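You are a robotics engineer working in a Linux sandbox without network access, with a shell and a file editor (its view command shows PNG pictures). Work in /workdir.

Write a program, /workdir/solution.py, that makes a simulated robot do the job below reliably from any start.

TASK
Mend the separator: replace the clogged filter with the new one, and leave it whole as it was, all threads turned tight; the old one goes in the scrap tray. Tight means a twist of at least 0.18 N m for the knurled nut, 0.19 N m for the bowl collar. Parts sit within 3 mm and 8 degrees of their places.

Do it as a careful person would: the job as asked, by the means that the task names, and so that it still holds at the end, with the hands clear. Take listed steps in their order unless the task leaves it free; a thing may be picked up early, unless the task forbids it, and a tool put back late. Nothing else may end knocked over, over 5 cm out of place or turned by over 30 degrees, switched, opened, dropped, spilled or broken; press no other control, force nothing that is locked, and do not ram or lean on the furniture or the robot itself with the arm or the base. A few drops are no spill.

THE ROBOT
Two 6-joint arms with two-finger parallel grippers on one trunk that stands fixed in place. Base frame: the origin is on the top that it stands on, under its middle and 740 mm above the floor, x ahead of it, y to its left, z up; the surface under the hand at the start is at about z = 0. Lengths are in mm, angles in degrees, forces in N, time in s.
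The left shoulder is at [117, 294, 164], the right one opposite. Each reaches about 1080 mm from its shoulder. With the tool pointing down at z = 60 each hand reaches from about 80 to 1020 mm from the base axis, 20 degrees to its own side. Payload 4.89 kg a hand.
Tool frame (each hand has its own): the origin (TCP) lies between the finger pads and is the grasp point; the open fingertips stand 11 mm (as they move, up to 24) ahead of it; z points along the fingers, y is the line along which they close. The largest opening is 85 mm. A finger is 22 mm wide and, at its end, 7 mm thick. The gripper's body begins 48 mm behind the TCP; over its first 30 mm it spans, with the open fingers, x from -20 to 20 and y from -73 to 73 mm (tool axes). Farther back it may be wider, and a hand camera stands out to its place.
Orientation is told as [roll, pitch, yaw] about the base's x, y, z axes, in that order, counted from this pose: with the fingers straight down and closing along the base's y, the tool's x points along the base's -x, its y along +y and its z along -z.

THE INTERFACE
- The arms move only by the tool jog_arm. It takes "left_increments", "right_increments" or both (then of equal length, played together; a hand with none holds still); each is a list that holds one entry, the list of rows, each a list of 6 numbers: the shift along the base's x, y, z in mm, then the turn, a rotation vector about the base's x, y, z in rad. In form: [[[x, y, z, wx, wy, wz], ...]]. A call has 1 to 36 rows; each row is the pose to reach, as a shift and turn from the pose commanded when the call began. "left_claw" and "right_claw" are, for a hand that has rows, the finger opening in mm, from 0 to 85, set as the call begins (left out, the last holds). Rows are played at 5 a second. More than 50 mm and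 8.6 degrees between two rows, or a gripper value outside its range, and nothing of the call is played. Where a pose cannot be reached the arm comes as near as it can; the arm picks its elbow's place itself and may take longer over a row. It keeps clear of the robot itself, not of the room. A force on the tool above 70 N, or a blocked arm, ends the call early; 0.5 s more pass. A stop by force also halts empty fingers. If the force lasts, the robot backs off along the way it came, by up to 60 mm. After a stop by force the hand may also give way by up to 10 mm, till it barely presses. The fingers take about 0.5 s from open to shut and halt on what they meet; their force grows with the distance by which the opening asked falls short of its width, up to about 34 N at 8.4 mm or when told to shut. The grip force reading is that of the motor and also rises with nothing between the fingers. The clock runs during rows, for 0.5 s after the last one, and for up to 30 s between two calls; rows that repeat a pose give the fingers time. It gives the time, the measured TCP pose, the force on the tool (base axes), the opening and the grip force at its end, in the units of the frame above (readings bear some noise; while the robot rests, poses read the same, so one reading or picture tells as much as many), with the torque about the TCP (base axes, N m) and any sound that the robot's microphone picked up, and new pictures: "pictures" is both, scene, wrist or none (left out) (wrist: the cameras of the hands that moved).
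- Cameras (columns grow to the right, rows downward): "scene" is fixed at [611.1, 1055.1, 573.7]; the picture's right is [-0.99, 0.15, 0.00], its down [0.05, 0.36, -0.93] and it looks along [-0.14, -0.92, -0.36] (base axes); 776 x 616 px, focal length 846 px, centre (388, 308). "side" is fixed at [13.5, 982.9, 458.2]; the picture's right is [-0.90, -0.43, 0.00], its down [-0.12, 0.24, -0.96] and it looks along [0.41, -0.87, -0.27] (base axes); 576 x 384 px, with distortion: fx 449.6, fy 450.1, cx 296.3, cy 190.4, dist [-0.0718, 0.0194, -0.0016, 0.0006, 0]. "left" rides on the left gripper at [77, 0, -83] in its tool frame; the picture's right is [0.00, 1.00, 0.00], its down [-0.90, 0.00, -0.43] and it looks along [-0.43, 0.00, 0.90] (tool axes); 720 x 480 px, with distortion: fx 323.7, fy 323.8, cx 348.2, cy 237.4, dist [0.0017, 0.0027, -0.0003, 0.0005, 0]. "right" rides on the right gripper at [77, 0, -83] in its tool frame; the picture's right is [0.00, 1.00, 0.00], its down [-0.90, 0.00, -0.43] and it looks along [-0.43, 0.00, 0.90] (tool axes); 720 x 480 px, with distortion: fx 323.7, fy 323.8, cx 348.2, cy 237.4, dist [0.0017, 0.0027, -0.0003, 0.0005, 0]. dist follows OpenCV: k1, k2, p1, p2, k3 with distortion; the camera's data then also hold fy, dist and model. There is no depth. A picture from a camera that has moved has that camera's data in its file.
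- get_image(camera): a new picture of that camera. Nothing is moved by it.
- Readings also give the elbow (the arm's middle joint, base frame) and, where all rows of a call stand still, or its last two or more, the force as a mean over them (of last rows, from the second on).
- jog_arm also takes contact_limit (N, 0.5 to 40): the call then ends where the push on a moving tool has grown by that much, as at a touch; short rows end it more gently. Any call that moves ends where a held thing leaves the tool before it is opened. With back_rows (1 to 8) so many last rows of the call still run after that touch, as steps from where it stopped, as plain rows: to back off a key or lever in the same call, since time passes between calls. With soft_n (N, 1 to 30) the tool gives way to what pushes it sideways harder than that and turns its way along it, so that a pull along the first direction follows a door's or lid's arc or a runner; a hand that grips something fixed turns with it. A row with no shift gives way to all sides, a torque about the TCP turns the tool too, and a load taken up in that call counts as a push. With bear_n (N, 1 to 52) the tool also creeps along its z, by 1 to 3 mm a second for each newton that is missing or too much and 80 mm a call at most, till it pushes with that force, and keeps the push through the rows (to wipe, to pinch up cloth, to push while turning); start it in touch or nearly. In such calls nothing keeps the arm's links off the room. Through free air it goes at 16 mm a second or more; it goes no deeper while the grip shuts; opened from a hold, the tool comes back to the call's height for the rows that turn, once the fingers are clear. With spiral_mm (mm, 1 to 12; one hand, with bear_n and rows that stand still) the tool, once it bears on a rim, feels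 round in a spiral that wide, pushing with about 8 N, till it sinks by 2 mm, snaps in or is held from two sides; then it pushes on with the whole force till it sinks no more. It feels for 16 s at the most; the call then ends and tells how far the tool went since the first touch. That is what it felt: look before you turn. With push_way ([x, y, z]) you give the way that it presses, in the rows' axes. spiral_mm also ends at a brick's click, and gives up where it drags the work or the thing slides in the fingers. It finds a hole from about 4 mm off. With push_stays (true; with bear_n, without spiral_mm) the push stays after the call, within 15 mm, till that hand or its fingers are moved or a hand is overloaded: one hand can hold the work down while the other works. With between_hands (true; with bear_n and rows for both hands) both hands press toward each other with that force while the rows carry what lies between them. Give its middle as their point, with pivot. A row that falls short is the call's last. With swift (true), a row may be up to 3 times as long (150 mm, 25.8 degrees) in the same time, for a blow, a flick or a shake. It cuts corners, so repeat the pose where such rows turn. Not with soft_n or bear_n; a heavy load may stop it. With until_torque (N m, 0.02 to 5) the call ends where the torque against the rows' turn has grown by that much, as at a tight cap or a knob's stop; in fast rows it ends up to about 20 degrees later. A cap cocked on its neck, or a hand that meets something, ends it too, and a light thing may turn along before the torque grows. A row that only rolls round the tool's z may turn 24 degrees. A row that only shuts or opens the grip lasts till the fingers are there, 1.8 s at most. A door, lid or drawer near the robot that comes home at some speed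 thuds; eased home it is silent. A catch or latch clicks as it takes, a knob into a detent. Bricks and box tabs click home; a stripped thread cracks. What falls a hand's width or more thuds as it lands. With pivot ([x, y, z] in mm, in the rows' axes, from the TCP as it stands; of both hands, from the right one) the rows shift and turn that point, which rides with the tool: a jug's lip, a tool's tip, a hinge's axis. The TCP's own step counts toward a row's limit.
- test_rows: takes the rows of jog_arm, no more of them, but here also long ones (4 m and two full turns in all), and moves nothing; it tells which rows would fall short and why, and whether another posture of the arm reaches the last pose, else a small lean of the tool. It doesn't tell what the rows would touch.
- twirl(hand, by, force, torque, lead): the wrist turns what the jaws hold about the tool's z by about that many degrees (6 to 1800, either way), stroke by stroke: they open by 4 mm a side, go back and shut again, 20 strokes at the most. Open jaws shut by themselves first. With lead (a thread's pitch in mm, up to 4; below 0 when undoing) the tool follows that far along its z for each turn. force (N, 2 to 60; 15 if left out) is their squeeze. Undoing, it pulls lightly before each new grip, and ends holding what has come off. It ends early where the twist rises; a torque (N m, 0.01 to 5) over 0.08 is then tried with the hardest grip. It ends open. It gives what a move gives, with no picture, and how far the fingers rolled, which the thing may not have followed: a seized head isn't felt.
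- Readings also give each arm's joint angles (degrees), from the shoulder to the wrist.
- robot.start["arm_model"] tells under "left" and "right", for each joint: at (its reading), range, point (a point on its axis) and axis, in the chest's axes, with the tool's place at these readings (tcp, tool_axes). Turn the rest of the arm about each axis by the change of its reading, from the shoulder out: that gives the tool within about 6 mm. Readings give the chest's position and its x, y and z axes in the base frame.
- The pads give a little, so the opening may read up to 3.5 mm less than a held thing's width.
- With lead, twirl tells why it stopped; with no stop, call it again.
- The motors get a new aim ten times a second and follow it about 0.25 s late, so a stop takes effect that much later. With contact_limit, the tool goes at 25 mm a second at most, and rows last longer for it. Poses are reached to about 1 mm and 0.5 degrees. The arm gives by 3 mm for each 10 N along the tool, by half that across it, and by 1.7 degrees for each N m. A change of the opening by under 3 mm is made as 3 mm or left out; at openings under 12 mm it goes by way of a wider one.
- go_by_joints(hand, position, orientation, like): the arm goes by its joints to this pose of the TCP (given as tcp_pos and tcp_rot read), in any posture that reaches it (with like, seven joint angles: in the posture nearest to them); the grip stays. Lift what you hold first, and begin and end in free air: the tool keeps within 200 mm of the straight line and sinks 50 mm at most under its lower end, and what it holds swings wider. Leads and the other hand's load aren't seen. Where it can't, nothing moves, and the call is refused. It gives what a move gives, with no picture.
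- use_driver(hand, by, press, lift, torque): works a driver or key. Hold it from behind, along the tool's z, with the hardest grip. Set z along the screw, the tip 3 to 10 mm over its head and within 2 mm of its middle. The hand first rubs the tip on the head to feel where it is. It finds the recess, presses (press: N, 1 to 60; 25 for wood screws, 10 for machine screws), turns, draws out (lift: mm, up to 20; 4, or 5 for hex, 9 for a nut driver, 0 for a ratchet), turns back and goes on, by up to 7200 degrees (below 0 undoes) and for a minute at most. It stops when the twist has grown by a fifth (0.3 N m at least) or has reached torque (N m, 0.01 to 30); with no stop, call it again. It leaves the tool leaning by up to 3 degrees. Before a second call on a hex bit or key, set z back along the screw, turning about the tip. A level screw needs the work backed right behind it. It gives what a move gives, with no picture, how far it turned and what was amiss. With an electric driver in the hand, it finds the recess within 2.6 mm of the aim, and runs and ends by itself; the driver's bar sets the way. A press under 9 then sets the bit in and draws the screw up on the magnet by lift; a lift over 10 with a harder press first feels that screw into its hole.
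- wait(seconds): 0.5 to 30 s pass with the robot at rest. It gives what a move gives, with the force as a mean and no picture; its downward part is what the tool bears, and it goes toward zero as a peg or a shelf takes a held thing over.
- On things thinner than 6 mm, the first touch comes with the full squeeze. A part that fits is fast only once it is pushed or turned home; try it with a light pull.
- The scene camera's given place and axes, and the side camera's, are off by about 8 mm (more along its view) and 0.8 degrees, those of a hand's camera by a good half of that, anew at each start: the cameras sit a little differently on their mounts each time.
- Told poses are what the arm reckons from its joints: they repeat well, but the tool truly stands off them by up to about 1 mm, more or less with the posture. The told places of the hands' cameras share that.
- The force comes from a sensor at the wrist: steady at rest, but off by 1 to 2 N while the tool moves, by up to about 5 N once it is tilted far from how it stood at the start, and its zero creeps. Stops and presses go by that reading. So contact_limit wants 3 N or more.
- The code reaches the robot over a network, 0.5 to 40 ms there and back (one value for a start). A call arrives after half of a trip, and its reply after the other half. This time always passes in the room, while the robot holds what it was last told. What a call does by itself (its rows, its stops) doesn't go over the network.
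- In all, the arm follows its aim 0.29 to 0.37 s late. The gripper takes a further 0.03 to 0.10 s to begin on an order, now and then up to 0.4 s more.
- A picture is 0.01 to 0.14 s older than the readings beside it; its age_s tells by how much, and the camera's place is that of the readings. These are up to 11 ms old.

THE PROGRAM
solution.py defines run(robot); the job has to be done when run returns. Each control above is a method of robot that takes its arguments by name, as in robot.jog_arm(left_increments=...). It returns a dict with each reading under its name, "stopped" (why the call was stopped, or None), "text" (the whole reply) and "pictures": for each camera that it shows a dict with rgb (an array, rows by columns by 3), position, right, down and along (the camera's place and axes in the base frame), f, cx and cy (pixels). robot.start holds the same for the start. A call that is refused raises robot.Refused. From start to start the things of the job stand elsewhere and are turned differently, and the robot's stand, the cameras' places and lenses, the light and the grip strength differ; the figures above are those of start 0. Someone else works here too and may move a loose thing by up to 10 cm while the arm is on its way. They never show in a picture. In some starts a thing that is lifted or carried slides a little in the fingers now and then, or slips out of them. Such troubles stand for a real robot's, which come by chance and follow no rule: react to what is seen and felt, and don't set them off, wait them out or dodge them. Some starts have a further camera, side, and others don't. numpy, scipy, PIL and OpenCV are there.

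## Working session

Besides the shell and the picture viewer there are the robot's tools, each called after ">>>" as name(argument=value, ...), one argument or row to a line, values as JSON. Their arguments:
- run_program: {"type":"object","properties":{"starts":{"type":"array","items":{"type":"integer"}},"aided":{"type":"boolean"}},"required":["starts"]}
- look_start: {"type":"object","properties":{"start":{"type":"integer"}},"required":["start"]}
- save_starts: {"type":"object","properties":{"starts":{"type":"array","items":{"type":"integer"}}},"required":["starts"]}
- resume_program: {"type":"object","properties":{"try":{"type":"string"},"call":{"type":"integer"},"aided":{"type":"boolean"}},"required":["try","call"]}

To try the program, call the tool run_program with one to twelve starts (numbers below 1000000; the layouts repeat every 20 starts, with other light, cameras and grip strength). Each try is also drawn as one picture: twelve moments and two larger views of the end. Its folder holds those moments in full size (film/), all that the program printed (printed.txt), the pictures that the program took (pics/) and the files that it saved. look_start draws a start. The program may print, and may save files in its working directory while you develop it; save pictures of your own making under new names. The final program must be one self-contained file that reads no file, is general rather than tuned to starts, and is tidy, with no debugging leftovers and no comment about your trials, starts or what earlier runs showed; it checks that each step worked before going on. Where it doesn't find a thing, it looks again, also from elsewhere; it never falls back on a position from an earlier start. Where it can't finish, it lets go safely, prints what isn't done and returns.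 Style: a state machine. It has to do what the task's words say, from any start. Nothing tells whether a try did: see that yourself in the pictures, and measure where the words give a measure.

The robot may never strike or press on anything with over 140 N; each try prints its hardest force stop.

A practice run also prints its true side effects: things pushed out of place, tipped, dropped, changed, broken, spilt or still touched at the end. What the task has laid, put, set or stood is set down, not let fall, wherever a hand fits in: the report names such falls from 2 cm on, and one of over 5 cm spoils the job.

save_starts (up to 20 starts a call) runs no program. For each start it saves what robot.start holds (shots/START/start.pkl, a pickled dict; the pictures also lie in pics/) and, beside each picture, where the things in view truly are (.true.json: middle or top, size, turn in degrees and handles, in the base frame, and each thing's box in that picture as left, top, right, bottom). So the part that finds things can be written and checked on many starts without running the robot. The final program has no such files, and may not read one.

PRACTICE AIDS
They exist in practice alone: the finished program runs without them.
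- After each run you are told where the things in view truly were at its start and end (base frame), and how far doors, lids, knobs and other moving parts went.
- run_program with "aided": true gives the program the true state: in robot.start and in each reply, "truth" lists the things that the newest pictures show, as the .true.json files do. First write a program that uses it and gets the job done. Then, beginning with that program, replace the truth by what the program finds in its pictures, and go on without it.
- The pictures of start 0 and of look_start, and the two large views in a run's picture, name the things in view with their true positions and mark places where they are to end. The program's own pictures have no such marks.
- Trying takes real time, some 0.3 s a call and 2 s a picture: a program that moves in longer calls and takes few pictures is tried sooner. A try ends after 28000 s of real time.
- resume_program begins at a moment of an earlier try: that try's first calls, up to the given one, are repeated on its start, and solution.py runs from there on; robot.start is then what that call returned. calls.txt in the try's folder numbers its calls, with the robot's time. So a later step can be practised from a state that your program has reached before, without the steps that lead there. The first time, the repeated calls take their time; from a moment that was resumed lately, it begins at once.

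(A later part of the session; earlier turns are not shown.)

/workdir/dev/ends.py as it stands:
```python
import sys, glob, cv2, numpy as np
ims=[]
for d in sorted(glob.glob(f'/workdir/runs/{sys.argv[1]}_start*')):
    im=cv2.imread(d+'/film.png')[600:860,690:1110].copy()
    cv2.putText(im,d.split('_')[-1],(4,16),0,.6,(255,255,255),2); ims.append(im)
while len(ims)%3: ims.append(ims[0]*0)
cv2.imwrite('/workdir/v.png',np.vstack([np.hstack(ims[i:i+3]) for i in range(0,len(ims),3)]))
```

>>> run_program(
  starts=[405115,516236,627357,738478,849599,150620,261741,372862,483983,594104],
)

```text
start 405115: the program ran to its end; ended at 995 s after 492 calls; force stops 0; side effects: none; picture: runs/050_start405115/film.png
truly, at the start (base frame, mm): vane ring middle [390.0, 45.0, 72.0], turned -90.0 degrees; new filter middle [286.0, -51.0, 22.0], turned 47.0 degrees; baffle disc middle [390.0, 45.0, 108.0], turned -86.0 degrees; separator bowl middle [390.0, 45.0, 108.0], turned -90.0 degrees; knurled nut middle [390.0, 45.0, 119.0], turned -90.0 degrees; bowl collar middle [390.0, 45.0, 62.0], turned -90.0 degrees; clogged filter middle [390.0, 45.0, 90.0], turned -90.0 degrees; trap scrap top [450.0, -175.0, 12.0], turned -90.0 degrees; scrap tray middle [450.0, -175.0, 19.0], turned -90.0 degrees; separator leaflet middle [645.0, 30.0, 133.0], turned -89.0 degrees; separator head middle [390.0, 45.0, 68.0], turned -90.0 degrees; work board middle [390.0, 45.0, 4.0], turned -90.0 degrees
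truly, at the end (base frame, mm): vane ring middle [389.0, 43.0, 72.0], turned -92.0 degrees; new filter middle [389.0, 43.0, 90.0], turned 44.0 degrees; baffle disc middle [389.0, 43.0, 108.0], turned -74.0 degrees; separator bowl middle [388.0, 43.0, 107.0], turned -90.0 degrees; knurled nut middle [389.0, 43.0, 119.0], turned -29.0 degrees; bowl collar middle [389.0, 43.0, 61.0], turned 10.0 degrees; clogged filter middle [448.0, -176.0, 26.0], turned -90.0 degrees; trap scrap top [450.0, -175.0, 12.0], turned -90.0 degrees; separator head middle [389.0, 43.0, 68.0], turned -91.0 degrees; work board middle [390.0, 45.0, 4.0], turned -90.0 degrees; separator leaflet middle [645.0, 30.0, 133.0], turned -89.0 degrees; scrap tray middle [450.0, -175.0, 19.0], turned -90.0 degrees
In fit_nut: the part has slipped from the fingers
The knurled nut is tight at 0.36 N m.
The bowl collar is tight at 0.53 N m.
The separator is mended and the clogged filter is in the scrap tray.

start 516236: the program ran to its end; ended at 936 s after 475 calls; force stops 0; side effects: none; picture: runs/050_start516236/film.png
truly, at the start (base frame, mm): vane ring middle [340.0, 95.0, 72.0], turned -90.0 degrees; new filter middle [234.0, 53.0, 22.0], turned -96.0 degrees; baffle disc middle [340.0, 95.0, 108.0], turned -86.0 degrees; separator bowl middle [340.0, 95.0, 108.0], turned -90.0 degrees; knurled nut middle [340.0, 95.0, 119.0], turned -90.0 degrees; bowl collar middle [340.0, 95.0, 62.0], turned -90.0 degrees; clogged filter middle [340.0, 95.0, 90.0], turned -90.0 degrees; trap scrap top [400.0, -125.0, 12.0], turned -90.0 degrees; scrap tray middle [400.0, -125.0, 19.0], turned -90.0 degrees; separator leaflet middle [600.0, 82.0, 133.0], turned -88.0 degrees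; separator head middle [340.0, 95.0, 68.0], turned -90.0 degrees
truly, at the end (base frame, mm): vane ring middle [338.0, 95.0, 72.0], turned -92.0 degrees; new filter middle [338.0, 94.0, 90.0], turned -100.0 degrees; baffle disc middle [338.0, 95.0, 108.0], turned -46.0 degrees; separator bowl middle [338.0, 94.0, 107.0], turned -90.0 degrees; knurled nut middle [338.0, 94.0, 119.0], turned 0.0 degrees; bowl collar middle [338.0, 94.0, 61.0], turned -24.0 degrees; clogged filter middle [399.0, -124.0, 26.0], turned -90.0 degrees; trap scrap top [399.0, -125.0, 12.0], turned -90.0 degrees; separator head middle [338.0, 94.0, 68.0], turned -90.0 degrees; work board middle [339.0, 95.0, 4.0], turned -90.0 degrees; separator leaflet middle [600.0, 82.0, 133.0], turned -88.0 degrees; scrap tray middle [399.0, -125.0, 19.0], turned -90.0 degrees
The knurled nut is tight at 0.34 N m.
The bowl collar is tight at 0.49 N m.
The separator is mended and the clogged filter is in the scrap tray.

start 627357: the program ran to its end; ended at 960 s after 458 calls; force stops 0; side effects: none; picture: runs/050_start627357/film.png
truly, at the start (base frame, mm): vane ring middle [390.0, 45.0, 72.0], turned -90.0 degrees; new filter middle [335.0, -134.0, 22.0], turned 95.0 degrees; baffle disc middle [390.0, 45.0, 108.0], turned -86.0 degrees; separator bowl middle [390.0, 45.0, 108.0], turned -90.0 degrees; knurled nut middle [390.0, 45.0, 119.0], turned -90.0 degrees; bowl collar middle [390.0, 45.0, 62.0], turned -90.0 degrees; clogged filter middle [390.0, 45.0, 90.0], turned -90.0 degrees; trap scrap top [450.0, -175.0, 12.0], turned -90.0 degrees; separator leaflet middle [650.0, 45.0, 133.0], turned -90.0 degrees; scrap tray middle [450.0, -175.0, 19.0],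 turned -90.0 degrees; separator head middle [390.0, 45.0, 68.0], turned -90.0 degrees; work board middle [390.0, 45.0, 4.0], turned -90.0 degrees
truly, at the end (base frame, mm): vane ring middle [389.0, 44.0, 72.0], turned -91.0 degrees; new filter middle [389.0, 44.0, 90.0], turned 93.0 degrees; baffle disc middle [389.0, 44.0, 108.0], turned -75.0 degrees; separator bowl middle [389.0, 44.0, 107.0], turned -90.0 degrees; knurled nut middle [389.0, 44.0, 119.0], turned -8.0 degrees; bowl collar middle [389.0, 44.0, 61.0], turned -27.0 degrees; clogged filter middle [448.0, -176.0, 26.0], turned -90.0 degrees; trap scrap top [450.0, -175.0, 12.0], turned -90.0 degrees; separator head middle [389.0, 44.0, 68.0], turned -90.0 degrees; work board middle [390.0, 45.0, 4.0], turned -90.0 degrees; separator leaflet middle [650.0, 45.0, 133.0], turned -90.0 degrees; scrap tray middle [450.0, -175.0, 19.0], turned -90.0 degrees
The knurled nut is tight at 0.34 N m.
The bowl collar is tight at 0.50 N m.
The separator is mended and the clogged filter is in the scrap tray.

start 738478: the program ran to its end; ended at 954 s after 460 calls; force stops 0; side effects: none; picture: runs/050_start738478/film.png
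truly, at the start (base frame, mm): vane ring middle [290.0, -5.0, 72.0], turned -90.0 degrees; new filter middle [180.0, 3.0, 22.0], turned -3.0 degrees; baffle disc middle [290.0, -5.0, 108.0], turned -86.0 degrees; separator bowl middle [290.0, -5.0, 108.0], turned -90.0 degrees; knurled nut middle [290.0, -5.0, 119.0], turned -90.0 degrees; bowl collar middle [290.0, -5.0, 62.0], turned -90.0 degrees; clogged filter middle [290.0, -5.0, 90.0], turned -90.0 degrees; trap scrap top [350.0, -225.0, 12.0], turned -90.0 degrees; separator leaflet middle [557.0, 39.0, 133.0], turned -89.0 degrees; scrap tray middle [350.0, -225.0, 19.0], turned -90.0 degrees
truly, at the end (base frame, mm): vane ring middle [290.0, -6.0, 72.0], turned -93.0 degrees; new filter middle [290.0, -6.0, 90.0], turned -7.0 degrees; baffle disc middle [290.0, -6.0, 108.0], turned -90.0 degrees; separator bowl middle [291.0, -6.0, 107.0], turned -91.0 degrees; knurled nut middle [290.0, -6.0, 119.0], turned 47.0 degrees; bowl collar middle [290.0, -6.0, 61.0], turned -19.0 degrees; clogged filter middle [350.0, -226.0, 26.0], turned -95.0 degrees; trap scrap top [351.0, -225.0, 12.0], turned -90.0 degrees; separator head middle [290.0, -6.0, 68.0], turned -91.0 degrees; work board middle [291.0, -5.0, 4.0], turned -90.0 degrees; separator leaflet middle [557.0, 39.0, 133.0], turned -89.0 degrees; scrap tray middle [351.0, -225.0, 19.0], turned -90.0 degrees
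The knurled nut is tight at 0.31 N m.
The bowl collar is tight at 0.46 N m.
The separator is mended and the clogged filter is in the scrap tray.

start 849599: the program ran to its end; ended at 1052 s after 532 calls; force stops 0; side effects: none; picture: runs/050_start849599/film.png
truly, at the start (base frame, mm): vane ring middle [340.0, 95.0, 72.0], turned -90.0 degrees; new filter middle [267.0, -101.0, 22.0], turned -177.0 degrees; baffle disc middle [340.0, 95.0, 108.0], turned -86.0 degrees; separator bowl middle [340.0, 95.0, 108.0], turned -90.0 degrees; knurled nut middle [340.0, 95.0, 119.0], turned -90.0 degrees; bowl collar middle [340.0, 95.0, 62.0], turned -90.0 degrees; clogged filter middle [340.0, 95.0, 90.0], turned -90.0 degrees; trap scrap top [400.0, -125.0, 12.0], turned -90.0 degrees; scrap tray middle [400.0, -125.0, 19.0], turned -90.0 degrees; separator leaflet middle [600.0, 95.0, 133.0], turned -90.0 degrees; separator head middle [340.0, 95.0, 68.0], turned -90.0 degrees
truly, at the end (base frame, mm): vane ring middle [340.0, 94.0, 72.0], turned -78.0 degrees; new filter middle [340.0, 94.0, 90.0], turned -178.0 degrees; baffle disc middle [340.0, 94.0, 108.0], turned -48.0 degrees; separator bowl middle [340.0, 95.0, 107.0], turned -96.0 degrees; knurled nut middle [340.0, 94.0, 119.0], turned -139.0 degrees; bowl collar middle [340.0, 94.0, 61.0], turned -19.0 degrees; clogged filter middle [400.0, -124.0, 26.0], turned -89.0 degrees; trap scrap top [400.0, -125.0, 12.0], turned -90.0 degrees; separator head middle [340.0, 94.0, 68.0], turned -90.0 degrees; work board middle [340.0, 95.0, 4.0], turned -90.0 degrees; separator leaflet middle [600.0, 95.0, 133.0], turned -90.0 degrees; scrap tray middle [400.0, -125.0, 19.0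], turned -90.0 degrees
In fit_baffle: the part has slipped from the fingers
In fit_baffle: the part has slipped from the fingers
The knurled nut is tight at 0.36 N m.
The bowl collar is tight at 0.45 N m.
The separator is mended and the clogged filter is in the scrap tray.

start 150620: the program ran to its end; ended at 930 s after 449 calls; force stops 0; side effects: none; picture: runs/050_start150620/film.png
truly, at the start (base frame, mm): vane ring middle [290.0, 145.0, 72.0], turned -90.0 degrees; new filter middle [166.0, 42.0, 22.0], turned 57.0 degrees; baffle disc middle [290.0, 145.0, 108.0], turned -86.0 degrees; separator bowl middle [290.0, 145.0, 108.0], turned -90.0 degrees; knurled nut middle [290.0, 145.0, 119.0], turned -90.0 degrees; bowl collar middle [290.0, 145.0, 62.0], turned -90.0 degrees; clogged filter middle [290.0, 145.0, 90.0], turned -90.0 degrees; separator leaflet middle [551.0, 160.0, 133.0], turned -89.0 degrees; separator head middle [290.0, 145.0, 68.0], turned -90.0 degrees; work board middle [290.0, 145.0, 4.0], turned -90.0 degrees; scrap tray middle [251.0, -43.0, 19.0], turned 168.0 degrees
truly, at the end (base frame, mm): vane ring middle [289.0, 143.0, 72.0], turned -91.0 degrees; new filter middle [289.0, 143.0, 90.0], turned 56.0 degrees; baffle disc middle [289.0, 143.0, 108.0], turned -88.0 degrees; separator bowl middle [289.0, 143.0, 107.0], turned -91.0 degrees; knurled nut middle [289.0, 143.0, 119.0], turned 2.0 degrees; bowl collar middle [289.0, 143.0, 61.0], turned -13.0 degrees; clogged filter middle [252.0, -41.0, 26.0], turned -91.0 degrees; trap scrap top [252.0, -42.0, 12.0], turned 168.0 degrees; separator head middle [289.0, 143.0, 68.0], turned -90.0 degrees; work board middle [291.0, 146.0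, 4.0], turned -90.0 degrees; separator leaflet middle [551.0, 160.0, 133.0], turned -89.0 degrees; scrap tray middle [252.0, -42.0, 19.0], turned 168.0 degrees
The knurled nut is tight at 0.31 N m.
The bowl collar is tight at 0.38 N m.
The separator is mended and the clogged filter is in the scrap tray.

start 261741: the program ran to its end; ended at 929 s after 458 calls; force stops 0; side effects: none; picture: runs/050_start261741/film.png
truly, at the start (base frame, mm): vane ring middle [340.0, 95.0, 72.0], turned -90.0 degrees; new filter middle [240.0, -83.0, 22.0], turned 150.0 degrees; baffle disc middle [340.0, 95.0, 108.0], turned -86.0 degrees; separator bowl middle [340.0, 95.0, 108.0], turned -90.0 degrees; knurled nut middle [340.0, 95.0, 119.0], turned -90.0 degrees; bowl collar middle [340.0, 95.0, 62.0], turned -90.0 degrees; clogged filter middle [340.0, 95.0, 90.0], turned -90.0 degrees; trap scrap top [400.0, -125.0, 12.0], turned -90.0 degrees; separator leaflet middle [603.0, 78.0, 133.0], turned -91.0 degrees; scrap tray middle [400.0, -125.0, 19.0], turned -90.0 degrees; separator head middle [340.0, 95.0, 68.0], turned -90.0 degrees; work board middle [340.0, 95.0, 4.0], turned -90.0 degrees
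truly, at the end (base frame, mm): vane ring middle [337.0, 92.0, 72.0], turned -91.0 degrees; new filter middle [337.0, 92.0, 90.0], turned 149.0 degrees; baffle disc middle [337.0, 92.0, 108.0], turned -88.0 degrees; separator bowl middle [336.0, 92.0, 107.0], turned -86.0 degrees; knurled nut middle [336.0, 92.0, 119.0], turned 6.0 degrees; bowl collar middle [336.0, 92.0, 61.0], turned 1.0 degrees; clogged filter middle [399.0, -125.0, 26.0], turned -90.0 degrees; trap scrap top [400.0, -125.0, 12.0], turned -90.0 degrees; separator head middle [336.0, 92.0, 68.0], turned -90.0 degrees; work board middle [340.0, 95.0, 4.0], turned -90.0 degrees; separator leaflet middle [603.0, 78.0, 133.0], turned -91.0 degrees; scrap tray middle [400.0, -125.0, 19.0], turned -90.0 degrees
The knurled nut is tight at 0.35 N m.
The bowl collar is tight at 0.76 N m.
The separator is mended and the clogged filter is in the scrap tray.

start 372862: the program ran to its end; ended at 948 s after 451 calls; force stops 0; side effects: none; picture: runs/050_start372862/film.png
truly, at the start (base frame, mm): vane ring middle [340.0, 95.0, 72.0], turned -90.0 degrees; new filter middle [281.0, -63.0, 22.0], turned 60.0 degrees; baffle disc middle [340.0, 95.0, 108.0], turned -86.0 degrees; separator bowl middle [340.0, 95.0, 108.0], turned -90.0 degrees; knurled nut middle [340.0, 95.0, 119.0], turned -90.0 degrees; bowl collar middle [340.0, 95.0, 62.0], turned -90.0 degrees; clogged filter middle [340.0, 95.0, 90.0], turned -90.0 degrees; trap scrap top [400.0, -125.0, 12.0], turned -90.0 degrees; separator leaflet middle [600.0, 95.0, 133.0], turned -90.0 degrees; scrap tray middle [400.0, -125.0, 19.0], turned -90.0 degrees; separator head middle [340.0, 95.0, 68.0], turned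 -90.0 degrees; work board middle [340.0, 95.0, 4.0], turned -90.0 degrees
truly, at the end (base frame, mm): vane ring middle [340.0, 95.0, 72.0], turned -91.0 degrees; new filter middle [339.0, 95.0, 90.0], turned 58.0 degrees; baffle disc middle [339.0, 95.0, 108.0], turned -89.0 degrees; separator bowl middle [339.0, 95.0, 107.0], turned -90.0 degrees; knurled nut middle [340.0, 95.0, 119.0], turned 4.0 degrees; bowl collar middle [340.0, 95.0, 61.0], turned -18.0 degrees; clogged filter middle [400.0, -124.0, 26.0], turned -90.0 degrees; trap scrap top [400.0, -124.0, 12.0], turned -90.0 degrees; separator head middle [340.0, 95.0, 68.0], turned -90.0 degrees; work board middle [340.0, 96.0, 4.0], turned -90.0 degrees; separator leaflet middle [600.0, 95.0, 133.0], turned -90.0 degrees; scrap tray middle [400.0, -124.0, 19.0], turned -90.0 degrees
The knurled nut is tight at 0.36 N m.
The bowl collar is tight at 0.43 N m.
The separator is mended and the clogged filter is in the scrap tray.

start 483983: the program ran to its end; ended at 926 s after 449 calls; force stops 0; side effects: none; picture: runs/050_start483983/film.png
truly, at the start (base frame, mm): vane ring middle [390.0, 145.0, 72.0], turned -90.0 degrees; new filter middle [236.0, -40.0, 18.0], turned 125.0 degrees; baffle disc middle [390.0, 145.0, 108.0], turned -85.0 degrees; separator bowl middle [390.0, 145.0, 108.0], turned -90.0 degrees; knurled nut middle [390.0, 145.0, 119.0], turned -90.0 degrees; bowl collar middle [390.0, 145.0, 62.0], turned -90.0 degrees; clogged filter middle [390.0, 145.0, 90.0], turned -90.0 degrees; trap scrap top [450.0, -75.0, 12.0], turned -90.0 degrees; scrap tray middle [450.0, -75.0, 19.0], turned -90.0 degrees; separator leaflet middle [653.0, 172.0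, 133.0], turned -90.0 degrees; separator head middle [390.0, 145.0, 68.0], turned -90.0 degrees; work board middle [390.0, 145.0, 4.0], turned -90.0 degrees
truly, at the end (base frame, mm): vane ring middle [391.0, 143.0, 72.0], turned -91.0 degrees; new filter middle [391.0, 143.0, 90.0], turned 129.0 degrees; baffle disc middle [391.0, 143.0, 108.0], turned -84.0 degrees; separator bowl middle [391.0, 144.0, 107.0], turned -89.0 degrees; knurled nut middle [391.0, 143.0, 119.0], turned -8.0 degrees; bowl collar middle [391.0, 143.0, 61.0], turned -6.0 degrees; clogged filter middle [449.0, -76.0, 26.0], turned -90.0 degrees; trap scrap top [451.0, -75.0, 12.0], turned -90.0 degrees; separator head middle [391.0, 143.0, 68.0], turned -90.0 degrees; work board middle [391.0, 145.0, 4.0], turned -90.0 degrees; separator leaflet middle [653.0, 172.0, 133.0], turned -90.0 degrees; scrap tray middle [451.0, -75.0, 19.0], turned -90.0 degrees
The knurled nut is tight at 0.37 N m.
The bowl collar is tight at 0.43 N m.
The separator is mended and the clogged filter is in the scrap tray.

start 594104: the program ran to its end; ended at 995 s after 496 calls; force stops 0; side effects: none; picture: runs/050_start594104/film.png
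truly, at the start (base frame, mm): vane ring middle [340.0, 95.0, 72.0], turned -90.0 degrees; new filter middle [207.0, 8.0, 22.0], turned -142.0 degrees; baffle disc middle [340.0, 95.0, 108.0], turned -86.0 degrees; separator bowl middle [340.0, 95.0, 108.0], turned -90.0 degrees; knurled nut middle [340.0, 95.0, 119.0], turned -90.0 degrees; bowl collar middle [340.0, 95.0, 62.0], turned -90.0 degrees; clogged filter middle [340.0, 95.0, 90.0], turned -90.0 degrees; trap scrap top [400.0, -125.0, 12.0], turned -90.0 degrees; separator leaflet middle [600.0, 95.0, 133.0], turned -90.0 degrees; scrap tray middle [400.0, -125.0, 19.0], turned -90.0 degrees; separator head middle [340.0, 95.0, 68.0], turned -90.0 degrees
truly, at the end (base frame, mm): vane ring middle [339.0, 95.0, 72.0], turned -91.0 degrees; new filter middle [339.0, 94.0, 90.0], turned -143.0 degrees; baffle disc middle [339.0, 94.0, 108.0], turned -89.0 degrees; separator bowl middle [340.0, 94.0, 107.0], turned -90.0 degrees; knurled nut middle [339.0, 94.0, 119.0], turned 3.0 degrees; bowl collar middle [339.0, 94.0, 61.0], turned -28.0 degrees; clogged filter middle [400.0, -125.0, 26.0], turned -88.0 degrees; trap scrap top [400.0, -125.0, 12.0], turned -90.0 degrees; separator head middle [339.0, 94.0, 68.0], turned -90.0 degrees; work board middle [340.0, 95.0, 4.0], turned -90.0 degrees; separator leaflet middle [600.0, 95.0, 133.0], turned -90.0 degrees; scrap tray middle [400.0, -125.0, 19.0], turned -90.0 degrees
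The knurled nut is tight at 0.38 N m.
The bowl collar is tight at 0.46 N m.
The separator is mended and the clogged filter is in the scrap tray.
```

```bash
cd /workdir && cmp solution.py runs/049_start85/solution.py && cmp solution.py runs/050_start594104/solution.py && echo "final file = tested file"; grep -c slipped runs/049_*/printed.txt runs/050_*/printed.txt | grep -v ':0'; for w in "nut" "collar"; do cat runs/049_*/printed.txt runs/050_*/printed.txt | grep -o "$w is tight at [0-9.]*" | awk '{print $5}' | sort -n | sed -n '1p;$p' | tr '\n' ' '; echo $w; done; python3 dev/ends.py 049 && cp v.png v2.png && python3 dev/ends.py 050 && python3 -c "
import cv2,numpy as np
a=np.vstack([cv2.imread('v2.png'),cv2.imread('v.png')]); cv2.imwrite('v.png',cv2.resize(a,None,fx=.8,fy=.8,interpolation=cv2.INTER_AREA))"
```

```text
final file = tested file
runs/049_start92/printed.txt:2
runs/049_start94/printed.txt:4
runs/050_start405115/printed.txt:1
runs/050_start849599/printed.txt:2
0.31 0.39 nut
0.38 0.89 collar
```

View /workdir/v.png

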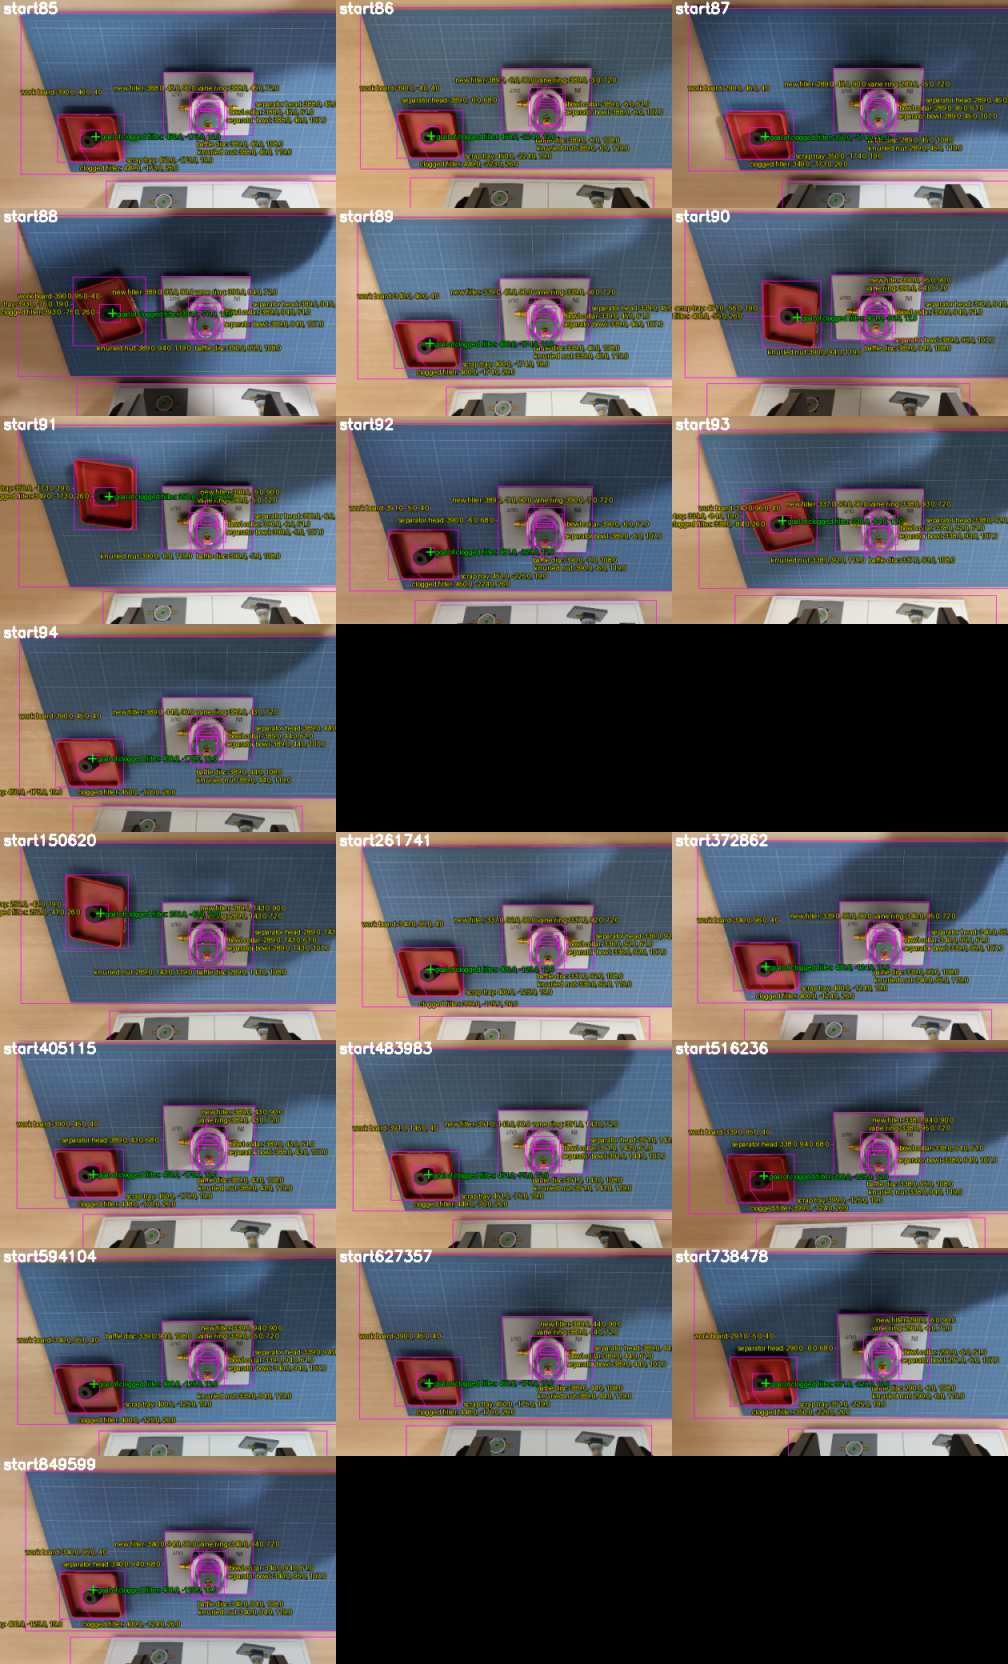

